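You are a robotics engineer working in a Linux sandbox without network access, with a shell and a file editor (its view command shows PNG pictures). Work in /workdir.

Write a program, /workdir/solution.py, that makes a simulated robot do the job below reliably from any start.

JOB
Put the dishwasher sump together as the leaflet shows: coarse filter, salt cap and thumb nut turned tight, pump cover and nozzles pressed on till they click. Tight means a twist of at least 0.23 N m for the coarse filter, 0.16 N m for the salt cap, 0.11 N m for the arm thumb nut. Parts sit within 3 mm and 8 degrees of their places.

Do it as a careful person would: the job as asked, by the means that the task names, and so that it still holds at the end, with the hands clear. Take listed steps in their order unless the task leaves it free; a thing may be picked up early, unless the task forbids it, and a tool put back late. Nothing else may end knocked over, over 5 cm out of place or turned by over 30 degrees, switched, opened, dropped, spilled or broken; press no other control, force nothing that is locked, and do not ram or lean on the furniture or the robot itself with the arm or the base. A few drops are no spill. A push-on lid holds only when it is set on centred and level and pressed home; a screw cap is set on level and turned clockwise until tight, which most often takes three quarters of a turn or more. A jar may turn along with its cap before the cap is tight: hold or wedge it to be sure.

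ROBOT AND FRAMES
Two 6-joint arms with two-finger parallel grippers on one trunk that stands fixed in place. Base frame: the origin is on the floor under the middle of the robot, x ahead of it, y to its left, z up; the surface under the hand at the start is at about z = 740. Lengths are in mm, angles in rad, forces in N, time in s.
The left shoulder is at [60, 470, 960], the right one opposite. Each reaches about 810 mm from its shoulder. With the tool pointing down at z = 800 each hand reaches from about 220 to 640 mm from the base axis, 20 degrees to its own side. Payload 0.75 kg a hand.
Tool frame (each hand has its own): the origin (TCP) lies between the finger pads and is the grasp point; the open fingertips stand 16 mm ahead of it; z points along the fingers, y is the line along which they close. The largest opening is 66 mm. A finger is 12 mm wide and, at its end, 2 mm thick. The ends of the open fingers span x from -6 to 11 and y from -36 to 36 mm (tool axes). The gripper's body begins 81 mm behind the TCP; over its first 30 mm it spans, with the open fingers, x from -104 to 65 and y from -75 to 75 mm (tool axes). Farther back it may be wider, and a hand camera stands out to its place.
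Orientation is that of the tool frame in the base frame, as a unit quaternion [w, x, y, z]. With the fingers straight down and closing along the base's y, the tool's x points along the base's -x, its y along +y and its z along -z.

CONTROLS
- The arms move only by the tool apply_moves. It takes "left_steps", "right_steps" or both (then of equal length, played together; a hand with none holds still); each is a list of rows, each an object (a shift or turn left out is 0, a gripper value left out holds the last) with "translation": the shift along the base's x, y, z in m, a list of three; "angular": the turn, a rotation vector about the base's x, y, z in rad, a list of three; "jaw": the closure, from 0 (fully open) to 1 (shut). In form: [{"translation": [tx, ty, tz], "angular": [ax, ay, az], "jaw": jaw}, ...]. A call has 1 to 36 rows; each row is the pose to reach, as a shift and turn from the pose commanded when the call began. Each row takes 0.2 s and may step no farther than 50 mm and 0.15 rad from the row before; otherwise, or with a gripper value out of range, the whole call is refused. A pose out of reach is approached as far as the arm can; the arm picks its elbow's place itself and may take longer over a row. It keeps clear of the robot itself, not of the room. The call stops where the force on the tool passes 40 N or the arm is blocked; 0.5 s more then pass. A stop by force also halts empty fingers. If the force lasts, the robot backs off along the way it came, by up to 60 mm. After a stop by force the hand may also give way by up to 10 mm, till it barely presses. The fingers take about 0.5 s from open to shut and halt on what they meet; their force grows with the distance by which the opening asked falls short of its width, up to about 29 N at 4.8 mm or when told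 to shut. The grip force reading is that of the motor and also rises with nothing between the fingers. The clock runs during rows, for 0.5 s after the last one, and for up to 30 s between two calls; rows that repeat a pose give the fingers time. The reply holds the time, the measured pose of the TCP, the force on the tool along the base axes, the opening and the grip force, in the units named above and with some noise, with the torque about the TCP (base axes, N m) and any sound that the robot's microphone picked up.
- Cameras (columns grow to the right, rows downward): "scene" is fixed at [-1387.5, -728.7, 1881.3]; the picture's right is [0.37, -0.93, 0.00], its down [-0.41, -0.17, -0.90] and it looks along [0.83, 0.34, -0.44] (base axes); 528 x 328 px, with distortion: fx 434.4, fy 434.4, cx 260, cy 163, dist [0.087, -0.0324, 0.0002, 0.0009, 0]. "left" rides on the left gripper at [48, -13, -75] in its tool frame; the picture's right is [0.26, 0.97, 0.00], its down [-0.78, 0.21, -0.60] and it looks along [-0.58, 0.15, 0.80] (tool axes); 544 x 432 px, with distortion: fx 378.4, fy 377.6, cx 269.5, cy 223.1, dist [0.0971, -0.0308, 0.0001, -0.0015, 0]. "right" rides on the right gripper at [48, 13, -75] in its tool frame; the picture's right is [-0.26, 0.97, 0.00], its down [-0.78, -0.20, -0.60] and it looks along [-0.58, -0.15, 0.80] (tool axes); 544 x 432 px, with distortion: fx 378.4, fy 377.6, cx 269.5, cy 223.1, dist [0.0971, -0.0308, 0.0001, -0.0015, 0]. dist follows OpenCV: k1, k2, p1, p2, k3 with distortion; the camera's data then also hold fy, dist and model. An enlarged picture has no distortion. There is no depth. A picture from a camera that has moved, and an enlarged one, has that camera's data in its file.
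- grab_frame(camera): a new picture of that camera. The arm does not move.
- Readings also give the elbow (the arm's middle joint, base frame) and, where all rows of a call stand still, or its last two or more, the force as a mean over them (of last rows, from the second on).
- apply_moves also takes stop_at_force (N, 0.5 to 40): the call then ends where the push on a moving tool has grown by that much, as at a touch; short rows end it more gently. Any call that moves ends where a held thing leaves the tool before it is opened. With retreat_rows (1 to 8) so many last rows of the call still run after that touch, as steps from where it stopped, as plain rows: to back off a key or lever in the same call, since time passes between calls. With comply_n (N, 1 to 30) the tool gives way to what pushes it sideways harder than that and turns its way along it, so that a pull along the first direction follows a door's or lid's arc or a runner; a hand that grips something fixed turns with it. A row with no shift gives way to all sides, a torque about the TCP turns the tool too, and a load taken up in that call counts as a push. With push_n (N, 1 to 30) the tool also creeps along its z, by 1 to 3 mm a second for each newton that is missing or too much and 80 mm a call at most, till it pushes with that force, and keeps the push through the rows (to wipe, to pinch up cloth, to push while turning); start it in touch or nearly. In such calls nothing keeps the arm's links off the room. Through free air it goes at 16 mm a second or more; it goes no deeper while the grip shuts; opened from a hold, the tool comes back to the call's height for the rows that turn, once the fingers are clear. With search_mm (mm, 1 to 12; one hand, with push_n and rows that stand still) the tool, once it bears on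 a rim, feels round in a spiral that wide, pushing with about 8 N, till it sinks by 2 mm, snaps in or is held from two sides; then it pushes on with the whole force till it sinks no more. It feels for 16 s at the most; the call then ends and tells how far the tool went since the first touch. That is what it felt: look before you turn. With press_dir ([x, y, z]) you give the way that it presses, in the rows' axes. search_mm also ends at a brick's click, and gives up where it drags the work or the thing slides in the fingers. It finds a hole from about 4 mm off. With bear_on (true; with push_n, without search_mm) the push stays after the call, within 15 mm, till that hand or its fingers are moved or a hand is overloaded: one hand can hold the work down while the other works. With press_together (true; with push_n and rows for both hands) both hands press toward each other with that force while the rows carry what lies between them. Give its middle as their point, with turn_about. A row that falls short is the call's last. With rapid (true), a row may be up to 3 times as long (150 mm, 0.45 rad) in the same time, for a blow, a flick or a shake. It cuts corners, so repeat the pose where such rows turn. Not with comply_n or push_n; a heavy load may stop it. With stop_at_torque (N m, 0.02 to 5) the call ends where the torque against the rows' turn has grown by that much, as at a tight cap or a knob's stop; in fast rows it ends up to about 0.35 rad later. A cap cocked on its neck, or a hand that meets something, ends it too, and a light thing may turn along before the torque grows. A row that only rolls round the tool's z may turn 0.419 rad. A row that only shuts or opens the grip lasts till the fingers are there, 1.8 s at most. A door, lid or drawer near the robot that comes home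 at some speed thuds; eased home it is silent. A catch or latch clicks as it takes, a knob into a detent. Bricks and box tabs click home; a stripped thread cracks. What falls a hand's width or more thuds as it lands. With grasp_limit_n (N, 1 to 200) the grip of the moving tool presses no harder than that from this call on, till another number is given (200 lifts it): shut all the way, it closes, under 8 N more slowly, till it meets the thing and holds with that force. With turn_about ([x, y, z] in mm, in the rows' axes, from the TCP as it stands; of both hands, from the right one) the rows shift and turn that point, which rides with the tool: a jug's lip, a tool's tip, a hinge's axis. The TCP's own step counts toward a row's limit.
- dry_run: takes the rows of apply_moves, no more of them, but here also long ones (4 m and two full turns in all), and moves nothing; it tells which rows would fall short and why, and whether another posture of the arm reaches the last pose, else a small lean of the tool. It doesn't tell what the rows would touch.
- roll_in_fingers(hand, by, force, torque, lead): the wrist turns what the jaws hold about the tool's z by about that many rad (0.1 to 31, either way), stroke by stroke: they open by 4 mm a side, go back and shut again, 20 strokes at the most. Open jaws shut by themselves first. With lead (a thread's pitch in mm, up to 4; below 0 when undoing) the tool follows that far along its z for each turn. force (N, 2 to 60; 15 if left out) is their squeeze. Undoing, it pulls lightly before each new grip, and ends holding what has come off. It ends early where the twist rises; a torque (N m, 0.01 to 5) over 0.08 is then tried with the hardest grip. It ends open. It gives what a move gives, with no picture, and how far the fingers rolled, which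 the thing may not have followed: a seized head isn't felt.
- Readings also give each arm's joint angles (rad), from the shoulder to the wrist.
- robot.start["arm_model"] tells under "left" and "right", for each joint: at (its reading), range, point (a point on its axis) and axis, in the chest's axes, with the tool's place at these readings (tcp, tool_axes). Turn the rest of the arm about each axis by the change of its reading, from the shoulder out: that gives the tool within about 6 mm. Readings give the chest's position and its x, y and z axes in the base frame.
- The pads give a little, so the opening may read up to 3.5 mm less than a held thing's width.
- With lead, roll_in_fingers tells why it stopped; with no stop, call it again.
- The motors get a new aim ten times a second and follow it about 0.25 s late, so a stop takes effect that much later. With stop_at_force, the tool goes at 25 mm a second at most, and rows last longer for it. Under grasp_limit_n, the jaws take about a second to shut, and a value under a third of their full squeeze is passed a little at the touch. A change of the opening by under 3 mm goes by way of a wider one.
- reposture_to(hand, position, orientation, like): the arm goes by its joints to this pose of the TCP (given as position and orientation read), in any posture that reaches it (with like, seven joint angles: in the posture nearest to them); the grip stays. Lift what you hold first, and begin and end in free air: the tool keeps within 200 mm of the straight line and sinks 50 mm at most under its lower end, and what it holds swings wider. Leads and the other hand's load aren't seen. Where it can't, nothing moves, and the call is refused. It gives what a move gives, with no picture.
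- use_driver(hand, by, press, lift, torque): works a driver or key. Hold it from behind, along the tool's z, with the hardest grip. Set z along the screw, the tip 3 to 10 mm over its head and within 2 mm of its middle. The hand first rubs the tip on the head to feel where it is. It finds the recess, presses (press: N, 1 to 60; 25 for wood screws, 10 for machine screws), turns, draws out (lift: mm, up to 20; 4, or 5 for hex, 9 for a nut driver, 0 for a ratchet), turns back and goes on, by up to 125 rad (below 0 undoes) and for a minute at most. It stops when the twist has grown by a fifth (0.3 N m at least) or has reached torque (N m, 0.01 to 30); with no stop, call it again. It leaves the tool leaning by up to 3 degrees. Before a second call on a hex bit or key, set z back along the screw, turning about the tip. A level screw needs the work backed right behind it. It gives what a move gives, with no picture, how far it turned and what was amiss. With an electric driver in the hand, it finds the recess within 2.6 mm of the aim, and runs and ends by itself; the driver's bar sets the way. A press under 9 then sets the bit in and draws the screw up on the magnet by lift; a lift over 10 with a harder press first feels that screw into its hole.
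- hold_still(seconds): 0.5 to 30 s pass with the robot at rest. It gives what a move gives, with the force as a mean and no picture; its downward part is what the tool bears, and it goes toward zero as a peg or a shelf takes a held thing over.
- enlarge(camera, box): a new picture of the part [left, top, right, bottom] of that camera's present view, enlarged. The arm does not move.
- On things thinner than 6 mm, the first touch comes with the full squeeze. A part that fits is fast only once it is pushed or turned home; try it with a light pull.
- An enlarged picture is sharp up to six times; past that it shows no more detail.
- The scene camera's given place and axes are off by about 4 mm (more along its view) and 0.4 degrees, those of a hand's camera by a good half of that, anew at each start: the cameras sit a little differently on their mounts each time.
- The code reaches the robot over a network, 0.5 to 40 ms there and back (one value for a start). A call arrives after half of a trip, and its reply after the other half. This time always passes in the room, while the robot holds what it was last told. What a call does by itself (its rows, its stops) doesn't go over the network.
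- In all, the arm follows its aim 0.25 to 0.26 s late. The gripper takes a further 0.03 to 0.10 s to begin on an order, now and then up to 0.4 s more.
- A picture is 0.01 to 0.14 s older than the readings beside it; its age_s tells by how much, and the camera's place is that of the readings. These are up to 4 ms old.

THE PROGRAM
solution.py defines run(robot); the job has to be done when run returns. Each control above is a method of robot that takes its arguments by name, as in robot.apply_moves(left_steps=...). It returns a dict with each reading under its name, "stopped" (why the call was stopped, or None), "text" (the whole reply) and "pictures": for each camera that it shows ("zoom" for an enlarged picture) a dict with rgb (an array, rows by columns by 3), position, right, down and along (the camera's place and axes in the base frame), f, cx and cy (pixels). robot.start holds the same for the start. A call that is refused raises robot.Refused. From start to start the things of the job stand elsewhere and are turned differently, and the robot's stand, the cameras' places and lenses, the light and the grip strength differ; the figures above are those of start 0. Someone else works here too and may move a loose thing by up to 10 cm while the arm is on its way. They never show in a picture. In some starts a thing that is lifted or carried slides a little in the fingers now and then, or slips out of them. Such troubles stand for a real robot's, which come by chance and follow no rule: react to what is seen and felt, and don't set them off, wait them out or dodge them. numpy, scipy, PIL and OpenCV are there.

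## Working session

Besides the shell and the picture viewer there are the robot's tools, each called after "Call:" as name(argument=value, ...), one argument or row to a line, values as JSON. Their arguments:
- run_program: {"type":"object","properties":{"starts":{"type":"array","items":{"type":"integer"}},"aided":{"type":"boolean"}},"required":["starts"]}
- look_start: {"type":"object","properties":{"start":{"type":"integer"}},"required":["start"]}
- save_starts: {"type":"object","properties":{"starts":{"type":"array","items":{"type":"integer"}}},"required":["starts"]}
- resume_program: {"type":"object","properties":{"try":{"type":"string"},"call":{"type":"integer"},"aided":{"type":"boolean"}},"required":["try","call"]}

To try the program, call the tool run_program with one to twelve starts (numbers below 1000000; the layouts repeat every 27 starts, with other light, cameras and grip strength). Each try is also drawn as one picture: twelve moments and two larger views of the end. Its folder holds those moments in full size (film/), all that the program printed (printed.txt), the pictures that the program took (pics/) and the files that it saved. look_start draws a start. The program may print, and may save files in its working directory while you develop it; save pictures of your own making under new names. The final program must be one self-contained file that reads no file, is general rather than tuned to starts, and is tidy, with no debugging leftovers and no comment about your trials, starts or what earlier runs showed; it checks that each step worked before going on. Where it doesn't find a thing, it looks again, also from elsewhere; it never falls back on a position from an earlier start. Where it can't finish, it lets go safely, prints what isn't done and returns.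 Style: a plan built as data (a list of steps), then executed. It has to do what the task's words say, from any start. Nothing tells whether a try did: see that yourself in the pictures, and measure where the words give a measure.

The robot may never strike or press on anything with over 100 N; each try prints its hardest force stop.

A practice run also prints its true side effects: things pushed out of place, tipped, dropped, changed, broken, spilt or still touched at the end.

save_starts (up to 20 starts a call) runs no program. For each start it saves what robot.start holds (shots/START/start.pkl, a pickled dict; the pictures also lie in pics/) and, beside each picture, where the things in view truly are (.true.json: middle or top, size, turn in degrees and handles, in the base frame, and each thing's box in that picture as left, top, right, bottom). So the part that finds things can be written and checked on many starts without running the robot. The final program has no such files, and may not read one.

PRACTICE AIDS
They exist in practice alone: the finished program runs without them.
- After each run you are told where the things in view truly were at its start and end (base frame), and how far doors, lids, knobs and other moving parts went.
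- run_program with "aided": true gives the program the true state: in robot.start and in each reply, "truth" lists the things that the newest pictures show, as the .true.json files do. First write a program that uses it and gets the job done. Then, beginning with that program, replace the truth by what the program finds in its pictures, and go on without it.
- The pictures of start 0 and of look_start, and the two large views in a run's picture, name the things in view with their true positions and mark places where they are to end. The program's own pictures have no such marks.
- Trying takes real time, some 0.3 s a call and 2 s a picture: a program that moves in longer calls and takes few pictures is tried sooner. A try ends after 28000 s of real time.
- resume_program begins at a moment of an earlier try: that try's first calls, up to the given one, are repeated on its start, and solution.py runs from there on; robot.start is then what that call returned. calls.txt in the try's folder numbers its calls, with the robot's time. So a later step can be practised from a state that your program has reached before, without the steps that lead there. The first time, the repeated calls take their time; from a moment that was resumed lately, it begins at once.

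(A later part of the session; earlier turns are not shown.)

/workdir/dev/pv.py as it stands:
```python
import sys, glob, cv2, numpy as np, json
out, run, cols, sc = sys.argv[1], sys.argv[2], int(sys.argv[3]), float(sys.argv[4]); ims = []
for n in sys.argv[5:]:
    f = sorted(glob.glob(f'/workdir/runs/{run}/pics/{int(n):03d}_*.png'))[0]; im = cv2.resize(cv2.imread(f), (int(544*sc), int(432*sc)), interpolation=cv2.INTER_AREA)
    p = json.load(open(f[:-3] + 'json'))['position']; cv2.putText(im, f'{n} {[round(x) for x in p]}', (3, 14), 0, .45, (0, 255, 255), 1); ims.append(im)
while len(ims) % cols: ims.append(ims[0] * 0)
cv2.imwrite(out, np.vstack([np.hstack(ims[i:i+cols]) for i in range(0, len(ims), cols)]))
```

View /workdir/runs/044_start515/film.png

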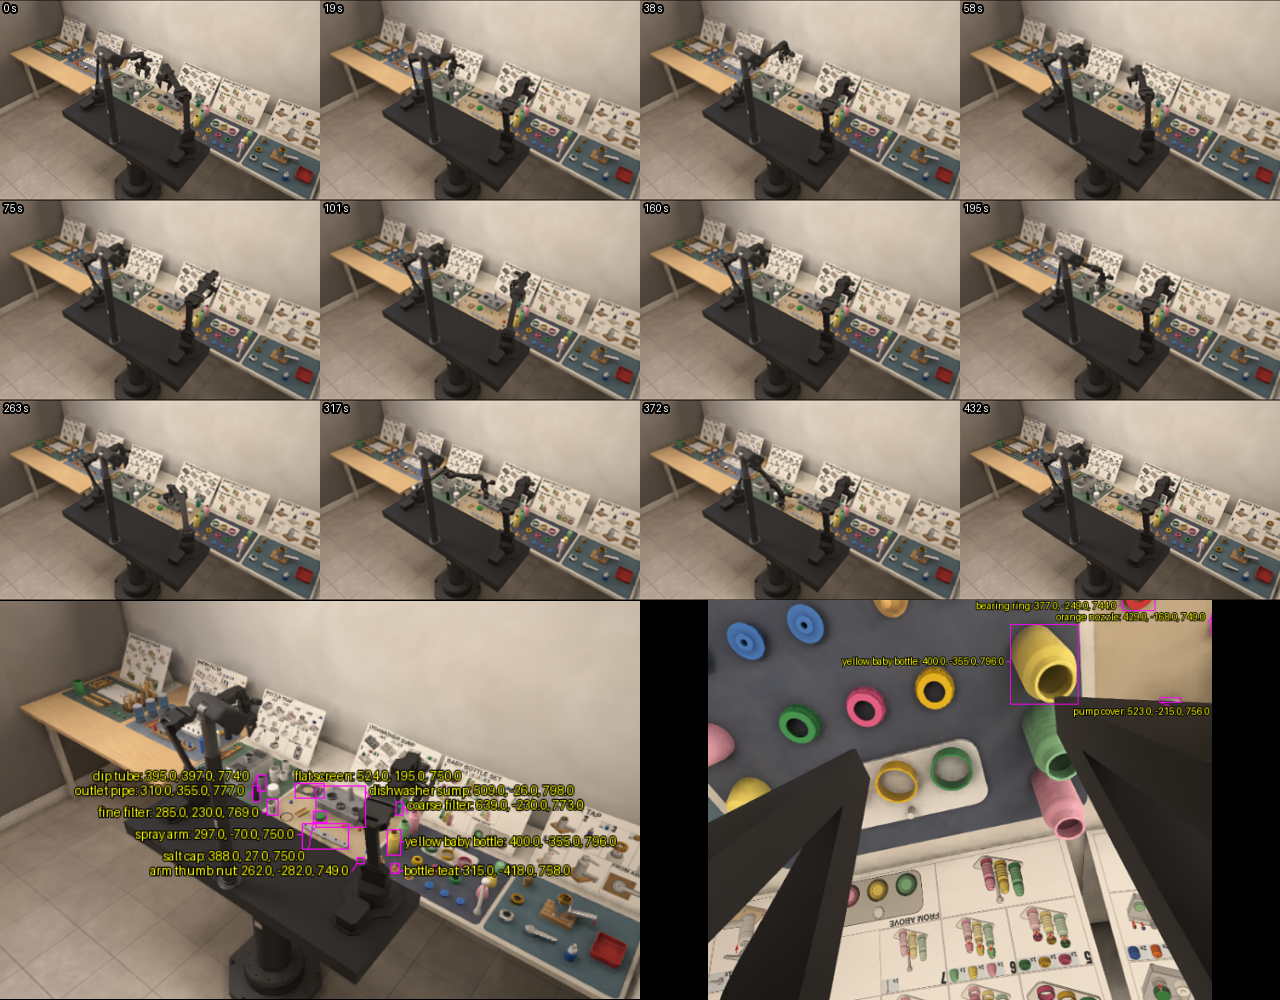

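```bash
cd /workdir && ls runs/044_start515/pics | grep png | tail -45 | tr '\n' ' '
```

```text
065_right.png 067_right.png 070_right.png 072_right.png 075_right.png 078_zoom.png 082_zoom.png 084_zoom.png 088_zoom.png 092_zoom.png 094_zoom.png 098_zoom.png 100_zoom.png 102_zoom.png 106_zoom.png 109_zoom.png 111_zoom.png 114_zoom.png 117_zoom.png 121_zoom.png 134_zoom.png 138_zoom.png 140_zoom.png 147_zoom.png 150_left.png 151_zoom.png 162_left.png 163_zoom.png 175_left.png 176_zoom.png 178_left.png 179_zoom.png 190_left.png 191_zoom.png 195_zoom.png 210_zoom.png 213_zoom.png 220_zoom.png 222_zoom.png 230_zoom.png 232_zoom.png 239_zoom.png 241_zoom.png 247_zoom.png 249_zoom.png 
```

```bash
cd /workdir && python3 dev/pv.py m.png 044_start515 4 0.62 121 134 138 140 147 150 151 162 163 175 176 178 179 190 191 195 && python3 dev/pv.py m2.png 044_start515 4 0.62 210 213 220 222 230 232 239 241 247 249 114 117
```

```text
(no output)
```

View /workdir/m.png

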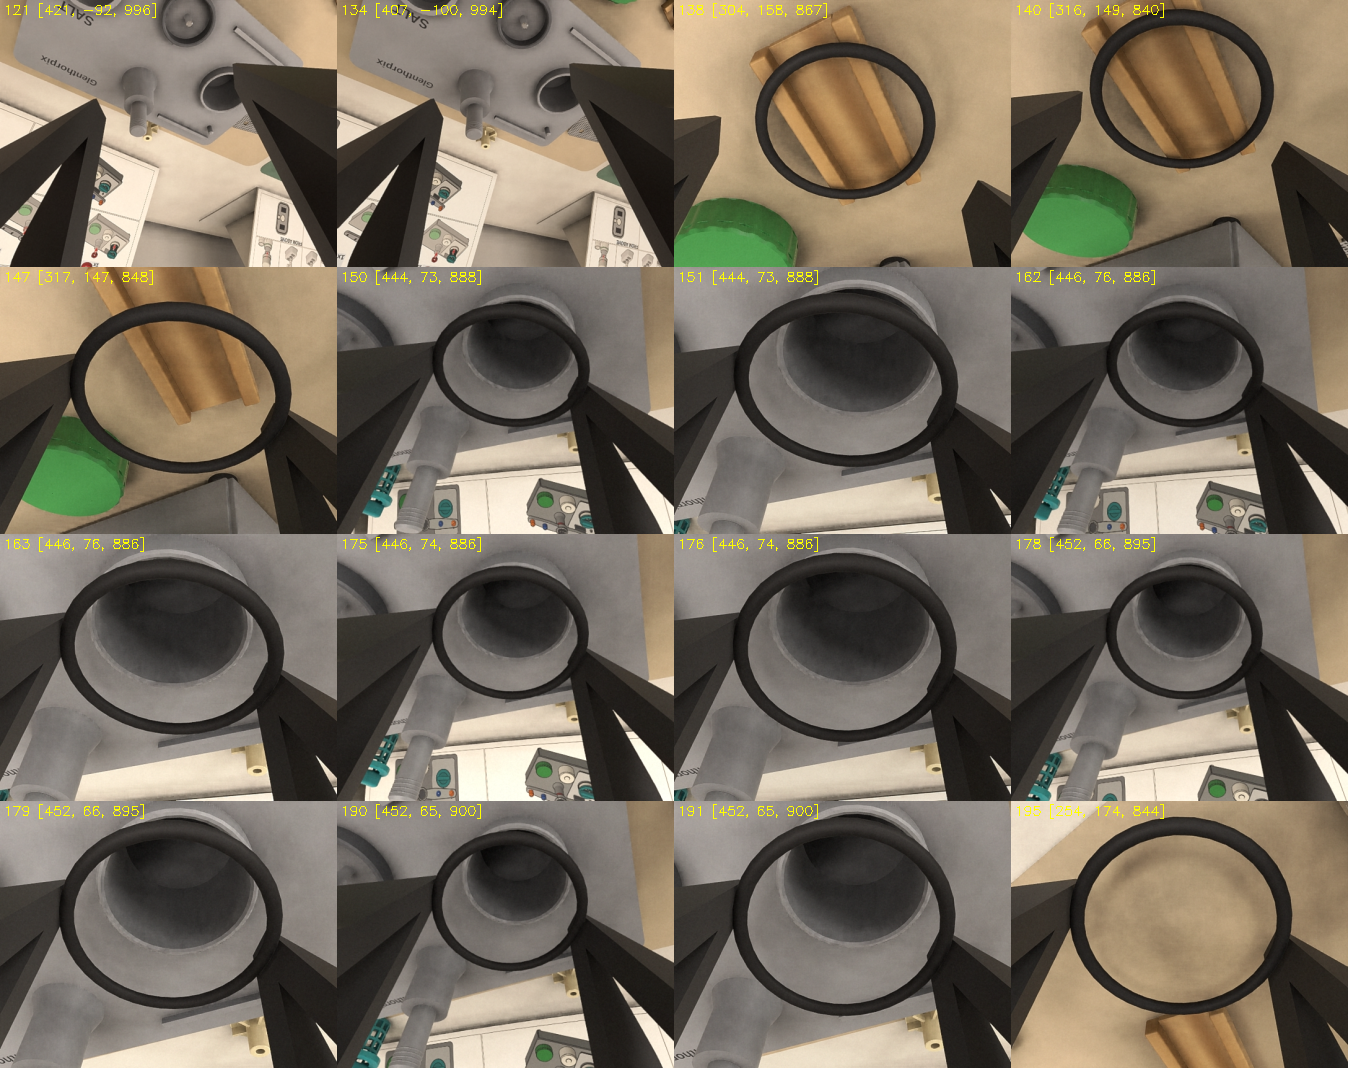

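View /workdir/m2.png

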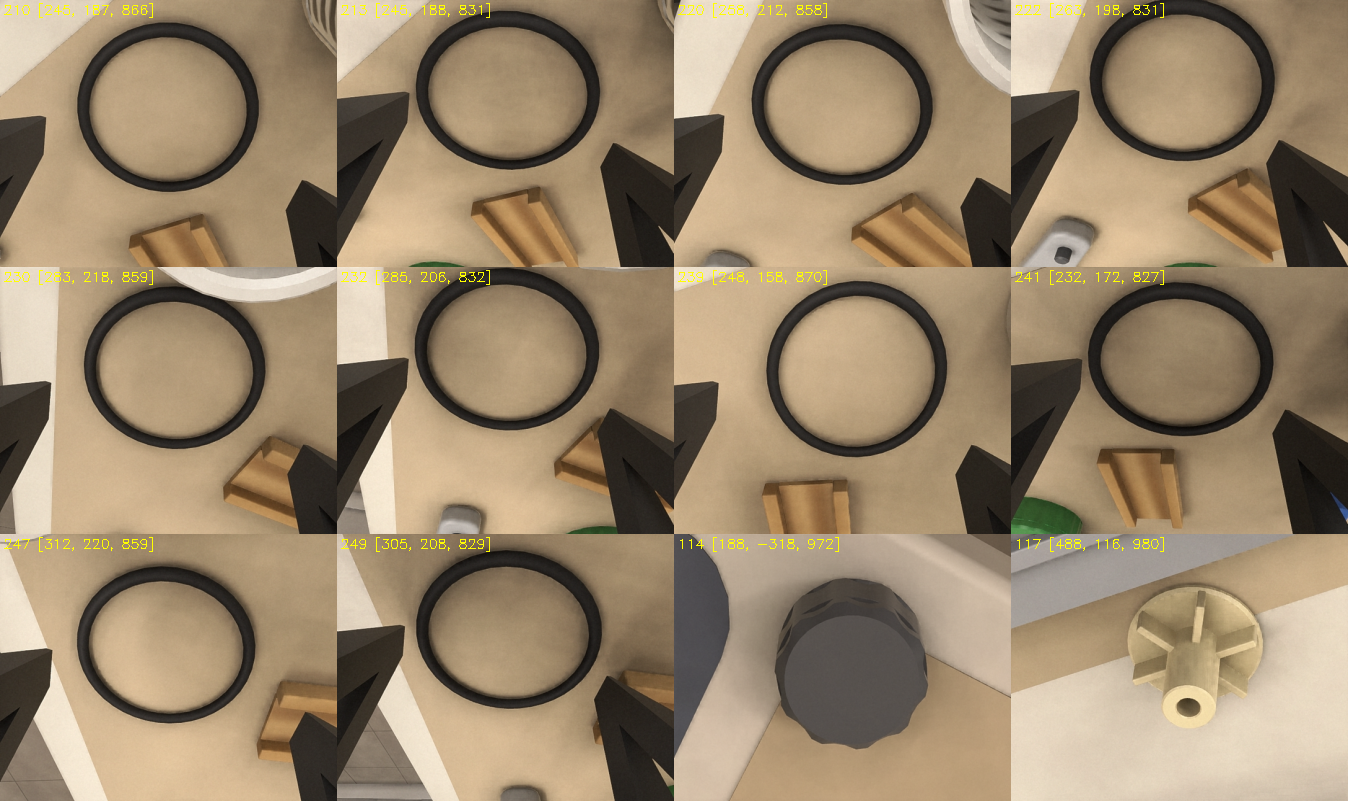

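```bash
cd /workdir && wc -l src/* && cat src/k_skills.py
```

```text
   227 src/a_geom.py
   177 src/b_view.py
    57 src/c_arm.py
   102 src/d_parts.py
    92 src/e_world.py
   236 src/f_hand.py
   158 src/g_eyes.py
    72 src/h_room.py
   123 src/i_work.py
   178 src/j_route.py
   249 src/k_skills.py
   355 src/l_find.py
   354 src/w_plan.py
  2380 total

# ---------------------------------------------------------------- taking, setting, pressing, turning

FINGERTIPS = np.array([3.0, 0, 15])


def slack_of(thing):
    """How far a loose part may have moved unseen."""
    return NUDGED if thing.pose()[2, 2] > 0.999 else SLID


class Skills:
    """What a hand can do with a part."""

    def __init__(self, cell):
        self.cell, self.eyes = cell, cell.eyes

    def verify(self, thing, leg):
        """See, with the hand turned as for its grip, that a loose thing is where it is thought to be."""
        leg.hand.opening = leg.grip.opening(leg.way)
        if not self.cell.inspect(leg.hand, thing, slack_of(thing), *bearing(leg.tool(thing))):
            raise Lost(thing)

    def close_on(self, thing, leg, look=True):
        """Come down over a thing and shut the fingers on it."""
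        hand, grip = leg.hand, leg.grip
        hand.opening = grip.opening(leg.way)
        top, tips = carry(thing.pose(), thing.shape.skeleton)[:, 2].max(), carry(thing.pose(), (*grip.at, grip.tips))[2]
        hover = np.clip(top - tips + 7, 14, 45)
        self.cell.travel(hand, shifted(leg.tool(thing), hover * UP), rest=1)
        if look and not self.eyes.sight(hand, self.eyes.zoom(hand, thing), thing, slack_of(thing), 0.3):
            raise Lost(thing)
        tool = leg.tool(thing)
        hand.lower(tool, FINGERTIPS, 1.0, 5)
        miss = carry(tool, FINGERTIPS) - carry(hand.pose(), FINGERTIPS)
        if np.linalg.norm(miss[:2]) > 3.5 or miss[2] < -3.5:
            hand.shunned.append(hand.solve(tool))
            raise Trouble(f"the fingers did not get down round the {thing.name}")
        hand.grip(0.0, 4)
        trace("shut", hand=hand, thing=thing, width=hand.width, expected=grip.width(leg.way), miss=miss)
        if abs(hand.width - grip.width(leg.way) + 0.8) > 3:
            raise Lost(thing)

    def take(self, thing, leg):
        hand, grip = leg.hand, leg.grip
        self.verify(thing, leg)
        self.close_on(thing, leg)
        contact = pose((*grip.at, grip.tips + 2), yaw=leg.way)
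        frame = inverse(hand.pose()) @ thing.pose()
        frame[1, 3] -= (frame @ contact)[1, 3]
        thing.put(hand, frame, [1.0, 0.15, 0.7, 0.012, 0.03, 0.02], contact)
        hand.hold(thing)
        self.cell.rise(hand, 25)
        self.check_hold(hand)
        trace("held", thing=thing, change=deg(twist_of(inverse(frame @ contact) @ thing.frame @ contact)))

    def check_hold(self, hand):
        """Feel and see that the part is still between the fingers, and how it sits there."""
        thing, picture = hand.held, self.eyes.zoom(hand, hand.held, 1.25)
        if hand.robbed:
            raise Lost(thing)
        if self.eyes.sight(hand, picture, thing, SLID, 0.35) is False:
            pivot = pose(FINGERTIPS - 3 * UP, turn((-math.pi / 2, 0, 0)))
            self.eyes.sight_turned(hand, picture, thing, pivot, range(-60, 61, 10), SLID)

    def let_go(self, hand, parent):
        thing = hand.held
        hand.relax()
        thing.hand_to(parent)
        thing.loosen([0.7, 0.7, 1.5, 0.02, 0.02, 0.02])
        hand.held, hand.clicked = None, False
        hand.grip(min(FULL_OPENING, hand.clasp + 10))
        self.cell.rise(hand, 25)

    def set_down(self, hand, spot):
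        """Set the held part on the table, without pressing: a light part would spring away."""
        thing = hand.held
        self.cell.travel(hand, shifted(spot @ inverse(thing.frame), 16 * UP), rest=1)
        self.check_hold(hand)
        goal, foot = shifted(spot @ inverse(thing.frame), 6 * UP), thing.frame[:3, 3]
        hand.lower(goal, foot, 3.0, 2)
        hand.enter(goal, foot, spot[2, 3], spot[2, 3] + 1.8)
        self.let_go(hand, self.eyes.table)
        moved = thing.pose() @ inverse(spot)
        frame = pose((*thing.frame[:2, 3], spot[2, 3] - TABLE), turn(yaw_of(moved) * UP) @ spot[:3, :3])
        thing.put(self.eyes.table, frame, [2, 2, 0.05, 0.001, 0.001, 0.04], pose(axes=frame[:3, :3].T))

    def put_away(self, hand):
        """Stand the held part on the roomiest spot that the hand reaches as it holds it."""
        room, cloud, options = self.cell.room(), self.cell.cloud(hand), []
        for spot, yaw in itertools.product(free_spots(room, hand.held.shape, [hand], math.pi), ALL_ROUND):
            tool = spot @ pose(yaw=yaw) @ inverse(hand.held.frame)
            if hand.reaches(tool) and hand.reaches(shifted(tool, 30 * UP)):
                joints = hand.solve(tool)
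                options.append((room.hand_clearance(hand, joints, cloud, 4) - abs(joints[5]), spot @ pose(yaw=yaw)))
        if not options:
            raise Trouble(f"there is no room to put the {hand.held.name} down")
        self.set_down(hand, max(options, key=lambda option: option[0])[1])

    def approaches(self, hand, step, base, yaw, strays):
        """Time and again, measure the held part and its seat and bring it just over that, but for a stray (mm).
        Yield the attempt's number, the tool's pose there and the height of the seat."""
        thing, seat = hand.held, pose(step.seat, yaw=yaw)

        def tool(height, aside=np.eye(4)):
            return shifted(base.pose() @ seat @ aside, (step.entry + height) * UP) @ inverse(thing.frame)

        upright, wanted = thing.frame, hand.solve(tool(0))
        for attempt, stray in enumerate(strays):
            for _ in range(2):
                self.cell.travel(hand, tool(19))
                if self.eyes.sight_mount(hand, hand.look(), base) is False:
                    raise Lost(base)
                self.check_hold(hand)
                if thing.frame[:3, 2] @ upright[:3, 2] < math.cos(0.22):
                    raise Trouble(f"the {thing.name} has tipped in the fingers")
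                if np.linalg.norm(turn_of(inverse(hand.pose()) @ tool(0))) < 0.03:
                    break
            aside = pose(stray * heading(2.1 * attempt), yaw=0.025 * stray * (-1) ** attempt)
            goal = tool(5 if base.parent is self.eyes.table else 9, aside)
            hand.lower(goal, thing.frame[:3, 3], 0.8, 4)
            yield attempt, goal, (base.pose() @ seat)[2, 3]
            self.cell.rise(hand, 12)
        hand.shunned.append(wanted)
        raise Trouble(f"the {thing.name} does not go on")

    def insert(self, hand, step, base, yaw):
        """Let the held part down onto its seat on the sump, or press it on. Tell how far over the seat it ends."""
        thing, entry = hand.held, step.entry
        for attempt, goal, floor in self.approaches(hand, step, base, yaw, (0, 0, 1.3, 1.3, 1.3, 2.5, 2.5)):
            entered = hand.enter(goal, thing.frame[:3, 3], floor + entry, floor + max(entry - 3.5, 1.5))
            if entered and entry:
                hand.sink(thing.frame[:3, 3], floor - 1, 7)
            trace("entered", thing=thing, entered=entered, entry=entry, clicked=hand.clicked,
                  off=deg(twist_of(inverse(base.pose() @ pose(step.seat, yaw=yaw)) @ thing.pose())))
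            over = thing.pose()[2, 3] - floor
            down = entered and (over < step.leeway or attempt > 2)
            if hand.clicked or down and (not step.click or self.press(hand, floor - 5)):
                return over

    def plug(self, hand, step, arm, yaw):
        """Press the held nozzle onto its peg. The spray arm spins away from a gentle touch, so the nozzle comes down
        briskly, and is pressed only when the peg is seen to be in it."""
        for attempt, goal, floor in self.approaches(hand, step, arm, yaw, (0,) * 6 + (1,) * 3):
            hand.plunge(goal, hand.held.frame[:3, 3], floor - 7)
            off, share = self.eyes.peg_offset(hand, arm, step.seat)
            trace("plug", clicked=hand.clicked, off=off, share=share, z=hand.held.pose()[2, 3] - floor); trace("truth", thing=hand.held)
            likely = np.linalg.norm(off[:2]) < 1.6 if share > 0.6 else attempt > 3
            if hand.clicked or likely and self.press(hand, floor - 13):
                return

    @staticmethod
    def press(hand, lowest):
        """Push the held part down, harder and harder, till it clicks or has slid off below that height."""
        for _ in range(6):
            if hand.clicked or hand.held.pose()[2, 3] < lowest or hand.steer([hand.joints], 3.0):
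                break
            trace("press", clicked=hand.clicked, force=hand.force, z=hand.held.pose()[2, 3])
        return hand.clicked

    @staticmethod
    def stroke(hand, axis, length, shift, twist, felt):
        """Turn the held part clockwise about an upright axis that shifts so far meanwhile, adding to the twists felt.
        Tell whether it got tight."""
        start, ways = inverse(axis) @ hand.pose(), SINKING
        for angle in np.linspace(0, length, max(4, int(length / 0.2)) + 1)[1:]:
            joints = hand.solve(axis @ pose(shift * angle / length - 0.4 * angle * UP, yaw=-angle) @ start)
            if not np.isfinite(joints).all():
                break
            aims, ways = hand.lead([joints], 2.0, 0.006, ways)
            if hand.play(aims[1:]):
                break
            along = hand.pose()[:3, 2]
            felt.append(hand.torque @ along / along[2])
            trace("turn", angle=math.degrees(angle), felt=felt[-1])
            rise = np.subtract(felt[-3:], np.median([0] * 5 + felt[:-3]))
            if angle > 0.35 and len(rise) == 3 and rise.mean() > twist + 0.09 and rise.min() > 0.7 * twist:
                return True
        return False

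    def tighten(self, thing, base, middle, grip, twist):
        """Turn a part, stroke by stroke, till it is felt to be tight in two strokes running. Tell the last hand."""
        router = Router(self.cell.hands, self.cell.room(thing), grip)
        felt, home = {hand: [] for hand in self.cell.hands}, carry(base.pose(), (*middle, 0))
        tight = unseen = 0
        for _ in range(32):
            hand = thing.parent
            if hand is base:
                leg = router.best_stroke(thing.pose())
                if leg is None:
                    break
                hand, length = leg.hand, -leg.yaw
                self.close_on(thing, leg, look=False)
                hand.hold(thing)
            else:
                length = router.stroke_length(hand, pose(thing.pose()[:3, 3]), hand.pose())
            axis = pose((*carry(base.pose(), (*middle, 0))[:2], thing.pose()[2, 3]))
            trace("stroke", hand=hand, thing=thing, height=axis[2, 3] - TABLE)
            back = np.clip(0.3 * (home - axis[:3, 3]) * (1, 1, 0), -1.2, 1.2)
            stiff = length > 0.1 and self.stroke(hand, axis, max(length, 0.3), back, twist, felt[hand])
            tight = tight + 1 if stiff else 0
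            self.let_go(hand, base)
            upright = pose((*middle, thing.frame[2, 3]), yaw=yaw_of(thing.frame))
            thing.put(base, upright, [0.2, 0.2, 1.5, 0.003, 0.003, 0.1])
            base.loosen(NUDGED / 3, pose((*middle, 0)))
            whole = hand.look()
            unseen = 0 if self.eyes.sight(hand, whole, base, NUDGED) else unseen + 1
            if self.eyes.sight(hand, whole, thing) is False or unseen > 4 or unseen and tight:
                unseen = 0
                base.loosen(2 * NUDGED)
                if self.cell.inspect(hand, base, NUDGED) is False:
                    raise Lost(base)
            trace("truth", thing=thing)
            if tight == 2:
                return hand
        raise Trouble(f"the {thing.name} does not get tight")

    def swing(self, thing, leg, goal):
        """Turn a thing on its seat till it has that yaw there, or the opposite one."""
        hand, base, seat = leg.hand, thing.parent, thing.frame
        self.close_on(thing, leg, look=False)
        self.eyes.sight_spun(hand, hand.look(), thing)
        axis, angle = pose(thing.pose()[:3, 3]), wrap(goal - yaw_of(thing.frame), math.pi)
        hand.hold(thing)
        start = inverse(axis) @ hand.pose()
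        yaws = np.linspace(0, angle, int(abs(angle) / 0.06) + 3)[1:]
        path = [hand.solve(axis @ pose(yaw=yaw) @ start) for yaw in yaws]
        hand.follow(list(itertools.takewhile(lambda joints: np.isfinite(joints).all(), path)) or [hand.joints])
        self.let_go(hand, base)
        thing.put(base, pose(seat[:3, 3], yaw=yaw_of(thing.frame)), SPUN)

    def drag(self, thing, leg, shift):
        """Slide a thing over the table. It sticks and slips, so the pull is raised by small steps."""
        hand, grip = leg.hand, leg.grip
        self.verify(thing, leg)
        self.close_on(thing, leg, look=False)
        hand.hold(thing)
        goal = shifted(hand.pose(), shift)
        stopped = hand.glide(goal, 4)
        for _ in range(9):
            miss = (goal[:3, 3] - hand.pose()[:3, 3]) * (1, 1, 0)
            trace("drag", miss=miss, F=hand.force, lag=np.degrees(hand.aim - hand.joints))
            if stopped or miss @ unit(shift) < 5:
                break
            stopped = hand.steer(hand.line(shifted(hand.pose(), 4 * unit(miss)), 2))
        self.let_go(hand, self.eyes.table)
        level = pose((*thing.frame[:2, 3], 0), yaw=yaw_of(thing.frame))
        thing.put(self.eyes.table, level, [4, 4, 0.05, 0.001, 0.001, 0.1], pose((*grip.at, 0)))
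        self.verify(thing, leg)
```

```bash
cd /workdir && cat src/w_plan.py && grep -n "seal" src/*.py | head -60
```

```text
# ---------------------------------------------------------------- the plan

@dataclass(frozen=True)
class Step:
    """One part of the leaflet, and how it is fitted."""

    part: str
    grip: Grip
    base: str           # what it goes on
    seat: tuple         # where its foot comes to rest in the base
    entry: float        # how far over the seat its foot is when it first meets the base
    leeway: float = 4   # how far over the seat it may come to a halt
    click: bool = False
    twist: float = 0.0  # N m, for a part that is turned tight


TAB_WAYS = (0, math.pi, *(side * math.pi / 2 + swing for side in (-1, 1) for swing in (-0.35, -0.2, 0, 0.2, 0.35)))
HUB_WAYS = tuple(side + swing for side in (-math.pi, 0) for swing in (-0.45, -0.22, 0, 0.22, 0.45))
BLADE_GRIPS = tuple(Grip((0, width), 3, 0, (side * x, 0), (0, math.pi), 2 * math.pi, cost=4)
                    for x, width in ((38, 30), (82, 26)) for side in (-1, 1))
HUB = Grip((37.4,), 3, 6, (0, 0), HUB_WAYS, math.pi, BLADE_GRIPS)
SUMP_GRIPS = (Grip((43,), DECK + 2.5, at=PUMP_WELL), Grip((52,), DECK + 2.5, at=FILTER_NECK),
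              Grip((47.6,), DECK + 3, at=SALT_NECK))

PLAN = [
    Step("seal", Grip((61,), -1), "sump", (*FILTER_NECK, DECK), 10.5, leeway=5.5),
    Step("impeller", Grip((12.6,), 14, 19), "sump", (*PUMP_WELL, DECK), 15.4),
    Step("flat screen", Grip((32, 8), 6, 10, (10, 42), TAB_WAYS, 2 * math.pi), "sump", (-68, 0, 50.2), 6.6, leeway=2),
    Step("pump cover", Grip((50.8,), 12, 21), "sump", (*PUMP_WELL, DECK), 10, leeway=2, click=True),
    Step("fine filter", Grip((45.6,), 50), "sump", (*FILTER_NECK, 10), 46.5),
    Step("salt cap", Grip((56.4,), 5, 10), "sump", (*SALT_NECK, 56.3), 5.4, leeway=2, twist=0.16),
    Step("bearing ring", Grip((27.6,), 2, 3), "sump", (*SPINDLE, 84), 32.3),
    Step("coarse filter", Grip((51.2,), 44), "sump", (*FILTER_NECK, 26.2), 41.8, leeway=2, twist=0.23),
    Step("spray arm", HUB, "sump", (*SPINDLE, 93), 23.3),
    Step("thumb nut", Grip((29.6,), 6, 8), "sump", (*SPINDLE, 116.4), 0, leeway=2, twist=0.11),
    Step("blue nozzle", Grip((16,), 3, 6), "spray arm", (INNER_PEG, 0, BLADE), 6.5, click=True),
    Step("blue nozzle", Grip((16,), 3, 6), "spray arm", (-INNER_PEG, 0, BLADE), 6.5, click=True),
    Step("orange nozzle", Grip((16,), 4, 10), "spray arm", (OUTER_PEG, 0, BLADE), 6.5, click=True),
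    Step("orange nozzle", Grip((16,), 4, 10), "spray arm", (-OUTER_PEG, 0, BLADE), 6.5, click=True),
]


class Job:
    """Carries the plan out."""

    def __init__(self, robot):
        self.cell = Cell(robot)
        self.eyes, self.skills = self.cell.eyes, Skills(self.cell)
        self.finder = Finder(self.cell, sorted(["sump"] + [step.part for step in PLAN], key=list(LOOKS).index))
        self.fitted, self.threaded, self.lost, self.cleared, self.trouble = {}, {}, {}, [], None

    def loose(self, name):
        return [thing for thing in self.eyes.named(name) if thing not in self.fitted.values()]

    def seats(self, sump):
        """The pose of each step's part when all are on a sump at this pose."""
        bases, seats = {"sump": sump}, {}
        for step in PLAN:
            seats[step] = bases[step.part] = bases[step.base] @ pose(step.seat)
        return seats

    def router(self, grip, *without):
        return Router(self.cell.hands, self.cell.room(*without), grip)

    def route(self, thing, step, seat, *without):
        router = self.router(step.grip, thing, *without)
        return router.first_leg(thing, router.seat_ratings(seat, step.entry))

    def parts(self):
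        """The loose parts, each with a step that uses it."""
        return {thing: step for step in PLAN for thing in self.loose(step.part)}

    def prospect(self, sump, frame, parts):
        """How well all seats, and these parts, could be reached with the sump at this pose."""
        room, merits = Room(self.cell.fixed, [(sump.shape, frame)]), []
        for step, seat in self.seats(frame).items():
            router = Router(self.cell.hands, room, step.grip)
            merits.append(router.best(router.seat_ratings(seat, step.entry)))
            if step.twist:
                leg = router.best_stroke(seat)
                merits.append(EASY + 25 * ((-leg.yaw if leg else 0) - 1.3))
        merits += [Router(self.cell.hands, room, step.grip).ease(thing.pose()) for thing, step in parts.items()]
        return np.clip(np.subtract(merits, EASY), HOPELESS, 0).sum()

    def in_way(self, shape, frames, margin):
        """The loose parts that stand too near to a shape at these poses."""
        swept = Room(np.zeros_like(self.cell.fixed), [(shape, frame) for frame in frames])
        return [thing for thing in self.parts() if swept.gap(thing.shape, thing.pose()) < margin]

    def clear(self, shape, frames, things):
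        """Set these parts aside, away from a shape at these poses."""
        try:
            self.finder.map_obstacles(kept=np.vstack([carry(frame, shape.relief) for frame in frames]))
            for thing in things:
                self.cleared.append(thing)
                self.set_aside(thing)
        finally:
            self.finder.map_obstacles()

    def best_path(self, sump):
        """The poses along which it pays best to slide the sump, if it pays at all, and the parts in their way."""
        start, parts = sump.pose(), self.parts()
        room, now = self.cell.room(sump, *parts), self.prospect(sump, start, parts)
        best, gain = ([], []), 8
        for length, angle in itertools.product((20, 35, 50, 75), np.radians([180, 145, 215, 110, 250])):
            path = [shifted(start, share * length * heading(angle)) for share in (1 / 3, 2 / 3, 1)]
            margin = 6 + 0.1 * length
            hindering = self.in_way(sump.shape, path, margin)
            cost = now + 0.1 * length + sum(5 + 30 * self.cleared.count(thing) ** 2 for thing in hindering)
            if -cost > gain and min(room.gap(sump.shape, frame) for frame in path) > margin:
                staying = {thing: parts[thing] for thing in parts if thing not in hindering}
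                after = self.prospect(sump, path[-1], staying)
                if after - cost > gain:
                    best, gain = (path, hindering), after - cost
        trace("prospect", now=now, gain=gain, shift=(best[0][-1] - start)[:3, 3] if best[0] else None, hindering=[thing.name for thing in best[1]])
        return best

    def draw_near(self):
        """Pull the sump nearer where it, or a part behind it, is hard to reach."""
        sump, = self.eyes.named("sump")
        path, hindering = self.best_path(sump)
        if not path:
            return
        self.clear(sump.shape, path, hindering)
        shift, legs = (path[-1] - sump.pose())[:3, 3] * (1, 1, 0), []
        for router in map(self.router, SUMP_GRIPS):
            leg = router.leg(router.ratings(sump.pose()), router.ratings(path[-1]))
            lever = abs(np.cross(sump.pose()[:3, :2] @ leg.grip.at, unit(shift))[2])
            legs.append(replace(leg, merit=leg.merit - 0.15 * lever))
        if max(legs, key=MERIT).merit > HOPELESS:
            self.skills.drag(sump, max(legs, key=MERIT), shift)

    def fetch(self):
        """Bring to the front the parts that would be hard to take once the sump is built up."""
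        sump, = self.eyes.named("sump")
        built = [(sump.shape, sump.pose())]
        bare = Room(self.cell.fixed, built)
        for step, seat in self.seats(sump.pose()).items():
            routers = [Router(self.cell.hands, room, step.grip) for room in (bare, Room(self.cell.fixed, built))]
            for thing in self.loose(step.part):
                now, later = (router.ease(thing.pose()) for router in routers)
                if later < min(EASY, now - 3):
                    self.attempt(self.set_aside, thing, tries=3)
            built.append((SHAPES[step.part], seat))

    def make_room(self, thing):
        """Set aside the loose part that most hinders the taking of a thing. Tell whether there was one."""
        def ease(*without):
            return self.router(self.parts()[thing].grip, thing, *without).ease(thing.pose())

        near = [other for other in self.parts() if 0 < math.dist(other.pose()[:3, 3], thing.pose()[:3, 3]) < 230]
        now = ease()
        if now > HARD or ease(*near) <= now + 10:
            return False
        other = max(near, key=lambda other: ease(other) - ease(*(third for third in near if third is not other)))
        trace("room", thing=thing, other=other, now=now)
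        self.set_aside(other, patience=0)
        return True

    def make_way(self, thing, step, seat, now):
        """Clear small parts off the spots that would give a large part a better route. Tell whether there were any."""
        small = [other for other in self.parts() if other.shape.radius < LARGE < thing.shape.radius]
        leg = self.route(thing, step, seat, *small)
        hindering = [other for other in self.in_way(thing.shape, leg.spots, 25) if other in small]
        if not hindering or leg.merit <= now + 10 + 5 * len(hindering):
            return False
        trace("way", thing=thing, hindering=[other.name for other in hindering], merit=leg.merit)
        self.clear(thing.shape, leg.spots, hindering)
        return True

    def set_aside(self, thing, patience=2):
        """Carry a loose part to a free spot."""
        for _ in range(patience):
            if not self.make_room(thing):
                break
        (sump,), step = self.eyes.named("sump"), self.parts()[thing]
        router = self.router(step.grip, thing)
        there = router.seat_ratings(self.seats(sump.pose())[step], step.entry)
        there = {hand: np.maximum(table - max(router.best(there), HOPELESS), HARD) for hand, table in there.items()}
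        self.move(thing, router.first_leg(thing, there, direct=False))

    def move(self, thing, leg):
        """Take a part, and set it down if the leg ends on a spot."""
        trace("route", thing=thing, leg=leg)
        if leg.merit < HOPELESS:
            raise Trouble(f"no hand can bring the {thing.name} to its place")
        self.skills.take(thing, leg)
        if leg.spots:
            self.skills.set_down(leg.hand, leg.spots[0] @ pose(yaw=leg.yaw))

    def bring(self, step, base):
        """Take the step's part, by way of the table if need be. Tell the part and its yaw on its seat."""
        if not self.loose(step.part):
            missing = [thing for thing in self.finder.all if thing.name == step.part and thing not in self.eyes.things]
            self.finder.seek(missing[0])
        for _ in range(7):
            seat = base.pose() @ pose(step.seat)
            legs = {thing: self.route(thing, step, seat) for thing in self.loose(step.part)}
            thing, leg = max(legs.items(), key=lambda option: option[1].merit)
            if leg.merit <= HARD and (self.make_room(thing) or self.make_way(thing, step, seat, leg.merit)):
                continue
            if leg.merit < HOPELESS:
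                raise Lost(thing, "is seen where no hand can take it to its place")
            self.move(thing, leg)
            if not leg.spots:
                return thing, leg.yaw
        raise Trouble(f"no hand can bring the {step.part} to its place")

    def fit(self, step):
        """Set the step's part on its seat, make it fast and check that."""
        base, = self.eyes.named(step.base)
        thing, felt = self.threaded.get(step), True
        if step in self.fitted:
            return
        if step.base == "spray arm":
            self.square(math.radians(15))
            thing, yaw = self.bring(step, base)
            hand = thing.parent
            self.skills.plug(hand, step, base, yaw)
        elif thing not in self.eyes.things or thing.parent is not base:
            thing, yaw = self.bring(step, base)
            hand = thing.parent
            felt = self.skills.insert(hand, step, base, yaw) < 2 or step.twist > 0
        if step.twist:
            self.threaded[step] = thing
            hand = self.skills.tighten(thing, base, step.seat[:2], step.grip, step.twist)
        elif step.click:
            self.fitted[step] = thing
            self.skills.let_go(hand, base)
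            thing.put(base, pose(step.seat), EXACT)
            return
        else:
            self.skills.let_go(hand, base)
        self.confirm(hand, thing, base, step, felt)
        self.fitted[step] = thing

    def confirm(self, hand, thing, base, step, felt):
        """See that a part sits on its seat. Where it was felt to get there, only a clear sight speaks against that."""
        azimuth, tilt = bearing(hand.pose())
        for swing in (0, 0.9):
            self.cell.view(hand, thing, azimuth - math.copysign(swing, hand.joints[5]), tilt)
            if self.eyes.sight(hand, hand.look(), base, NUDGED) is False:
                raise Lost(base)
            picture = self.eyes.zoom(hand, thing)
            free = self.eyes.measure(hand, picture, thing, SLID)
            found = inverse(base.pose()) @ hand.camera.pose() @ free.frame
            seat = pose((*step.seat[:2], thing.frame[2, 3] if step.twist else step.seat[2]), yaw=yaw_of(found))
            thing.put(base, seat, EXACT)
            home = self.eyes.measure(hand, picture, thing, SLID / 4)
            off = twist_of(inverse(seat) @ found)
            trace("seated", thing=thing, free=free.share, off=deg(off), home=home.share, felt=bool(felt))
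            trace("truth", thing=thing)
            seen = max(free.share, home.share) > 0.35
            askew = (np.linalg.norm(off.reshape(2, 3), axis=1) > (2.8, 0.1)).any() and off[2] > -1.5
            if seen and not (askew and (not felt or free.share > max(0.8, home.share + 0.2))):
                return
        if seen:
            thing.put(base, found, SLID)
            raise Trouble(f"the {step.part} does not sit right")
        if not step.twist:
            raise Lost(thing)

    def find_arm(self, arm):
        """See how the spray arm has spun on the sump, from another side if need be."""
        for hand in sorted(self.cell.hands, key=lambda hand: math.dist(hand.pose()[:3, 3], arm.pose()[:3, 3])):
            self.cell.view(hand, arm)
            picture = hand.look()
            if self.eyes.sight(hand, picture, arm.parent, NUDGED) and self.eyes.sight_spun(hand, picture, arm):
                return
        raise Lost(arm.parent)

    def square(self, tolerance):
        """Turn the spray arm by its hub till it is in line with the sump."""
        arm, = self.eyes.named("spray arm")
        for _ in range(6):
            self.find_arm(arm)
            angle = -wrap(yaw_of(arm.frame), math.pi)
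            trace("square", angle=math.degrees(angle)); trace("truth", thing=arm)
            if abs(angle) < tolerance:
                return
            router = self.router(replace(HUB, period=2 * math.pi), arm, *self.eyes.named("thumb nut"))
            here = router.ratings(arm.pose())
            legs = {part: router.leg(here, router.ratings(arm.pose() @ pose(yaw=part))) for part in (angle, angle / 2)}
            part = max(legs, key=lambda part: legs[part].merit + 20 * part / angle)
            trace("swing", thing=arm, leg=legs[part])
            self.skills.swing(arm, legs[part], yaw_of(arm.frame) + part)
        raise Trouble("the spray arm does not stay in line with the sump")

    def attempt(self, action, *arguments, tries=6):
        """Try an action, each time with empty hands and with what got lost found again. Tell whether it worked."""
        for _ in range(tries):
            try:
                self.free_hands()
                for thing, clues in list(self.lost.items()):
                    self.finder.seek(thing, *clues)
                    del self.lost[thing]
                action(*arguments)
                return True
            except (Trouble, ValueError, LookupError, ArithmeticError, cv2.error, self.cell.robot.Refused) as trouble:
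                trace("TROUBLE", what=str(trouble) if isinstance(trouble, Trouble) else __import__("traceback").format_exc()[-400:])
                self.trouble = trouble
                if isinstance(trouble, Lost) and trouble.thing not in self.fitted.values():
                    self.lost[trouble.thing] = trouble.thing.pose()[:3, 3], self.perches(trouble.thing)
        return False

    def perches(self, thing):
        """The poses on its seat at which a part may have landed, if it slipped from a hand just over that."""
        frame, found = thing.pose(), []
        for step in PLAN:
            if step.part == thing.name and step not in self.fitted and thing.parent in self.cell.hands:
                seats = [carry(base.pose(), step.seat) for base in self.eyes.named(step.base)]
                found += [pose(seat + height * UP, yaw=yaw_of(frame)) for seat in seats
                          for height in {0, min(step.entry, 6)} if math.dist(seat[:2], frame[:2, 3]) < 20]
        return found

    def free_hands(self):
        """Put down what the hands hold, and open them."""
        for hand in self.cell.hands:
            if hand.held and not hand.robbed:
                self.cell.rise(hand, 30)
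                self.skills.put_away(hand)
            elif hand.held:
                self.skills.let_go(hand, self.eyes.table)
            elif not hand.opening:
                hand.grip(min(FULL_OPENING, hand.width + 14))
                self.cell.rise(hand, 30)

    def withdraw(self):
        for hand in self.cell.hands:
            self.cell.park(hand)

    def assemble(self):
        """Look the table over, get it ready and go through the plan. Tell what could not be done."""
        if not self.attempt(self.finder.survey, tries=2):
            return [step.part for step in PLAN]
        self.attempt(self.draw_near, tries=5)
        self.attempt(self.fetch, tries=1)
        for k, step in enumerate(PLAN):
            trace("step", job=self, k=k)
            if not self.attempt(self.fit, step):
                return [step.part for step in PLAN[k:]]
            for hand in self.cell.hands:
                hand.shunned.clear()
        return [] if self.attempt(self.square, math.radians(4)) else ["spray arm in line"]


def run(robot):
    """Do the job, or as much of it as can be done, and end with the hands empty and clear."""
    job = Job(robot)
    undone = job.assemble()
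    print(f"Not done: {', '.join(undone)} ({job.trouble})." if undone else "The sump is put together.")
    job.lost.clear()
    job.attempt(job.withdraw)
src/d_parts.py:81:    "seal rest": rest_shape(),
src/d_parts.py:82:    "seal": round_shape((40, 40, 38), *[(28.4 + round(2 * math.sin(k * math.pi / 4), 6),
src/l_find.py:23:    "seal": Look((67, 59, 50), heights=(9, 0)),
src/l_find.py:183:        self.rest = Thing(cell.world, "seal rest", self.eyes.table, np.eye(4), np.zeros(6))
src/l_find.py:275:            if thing.name == "seal" and abs(frame[2, 3] - TABLE - 9) < 1:
src/w_plan.py:27:    Step("seal", Grip((61,), -1), "sump", (*FILTER_NECK, DECK), 10.5, leeway=5.5),
```

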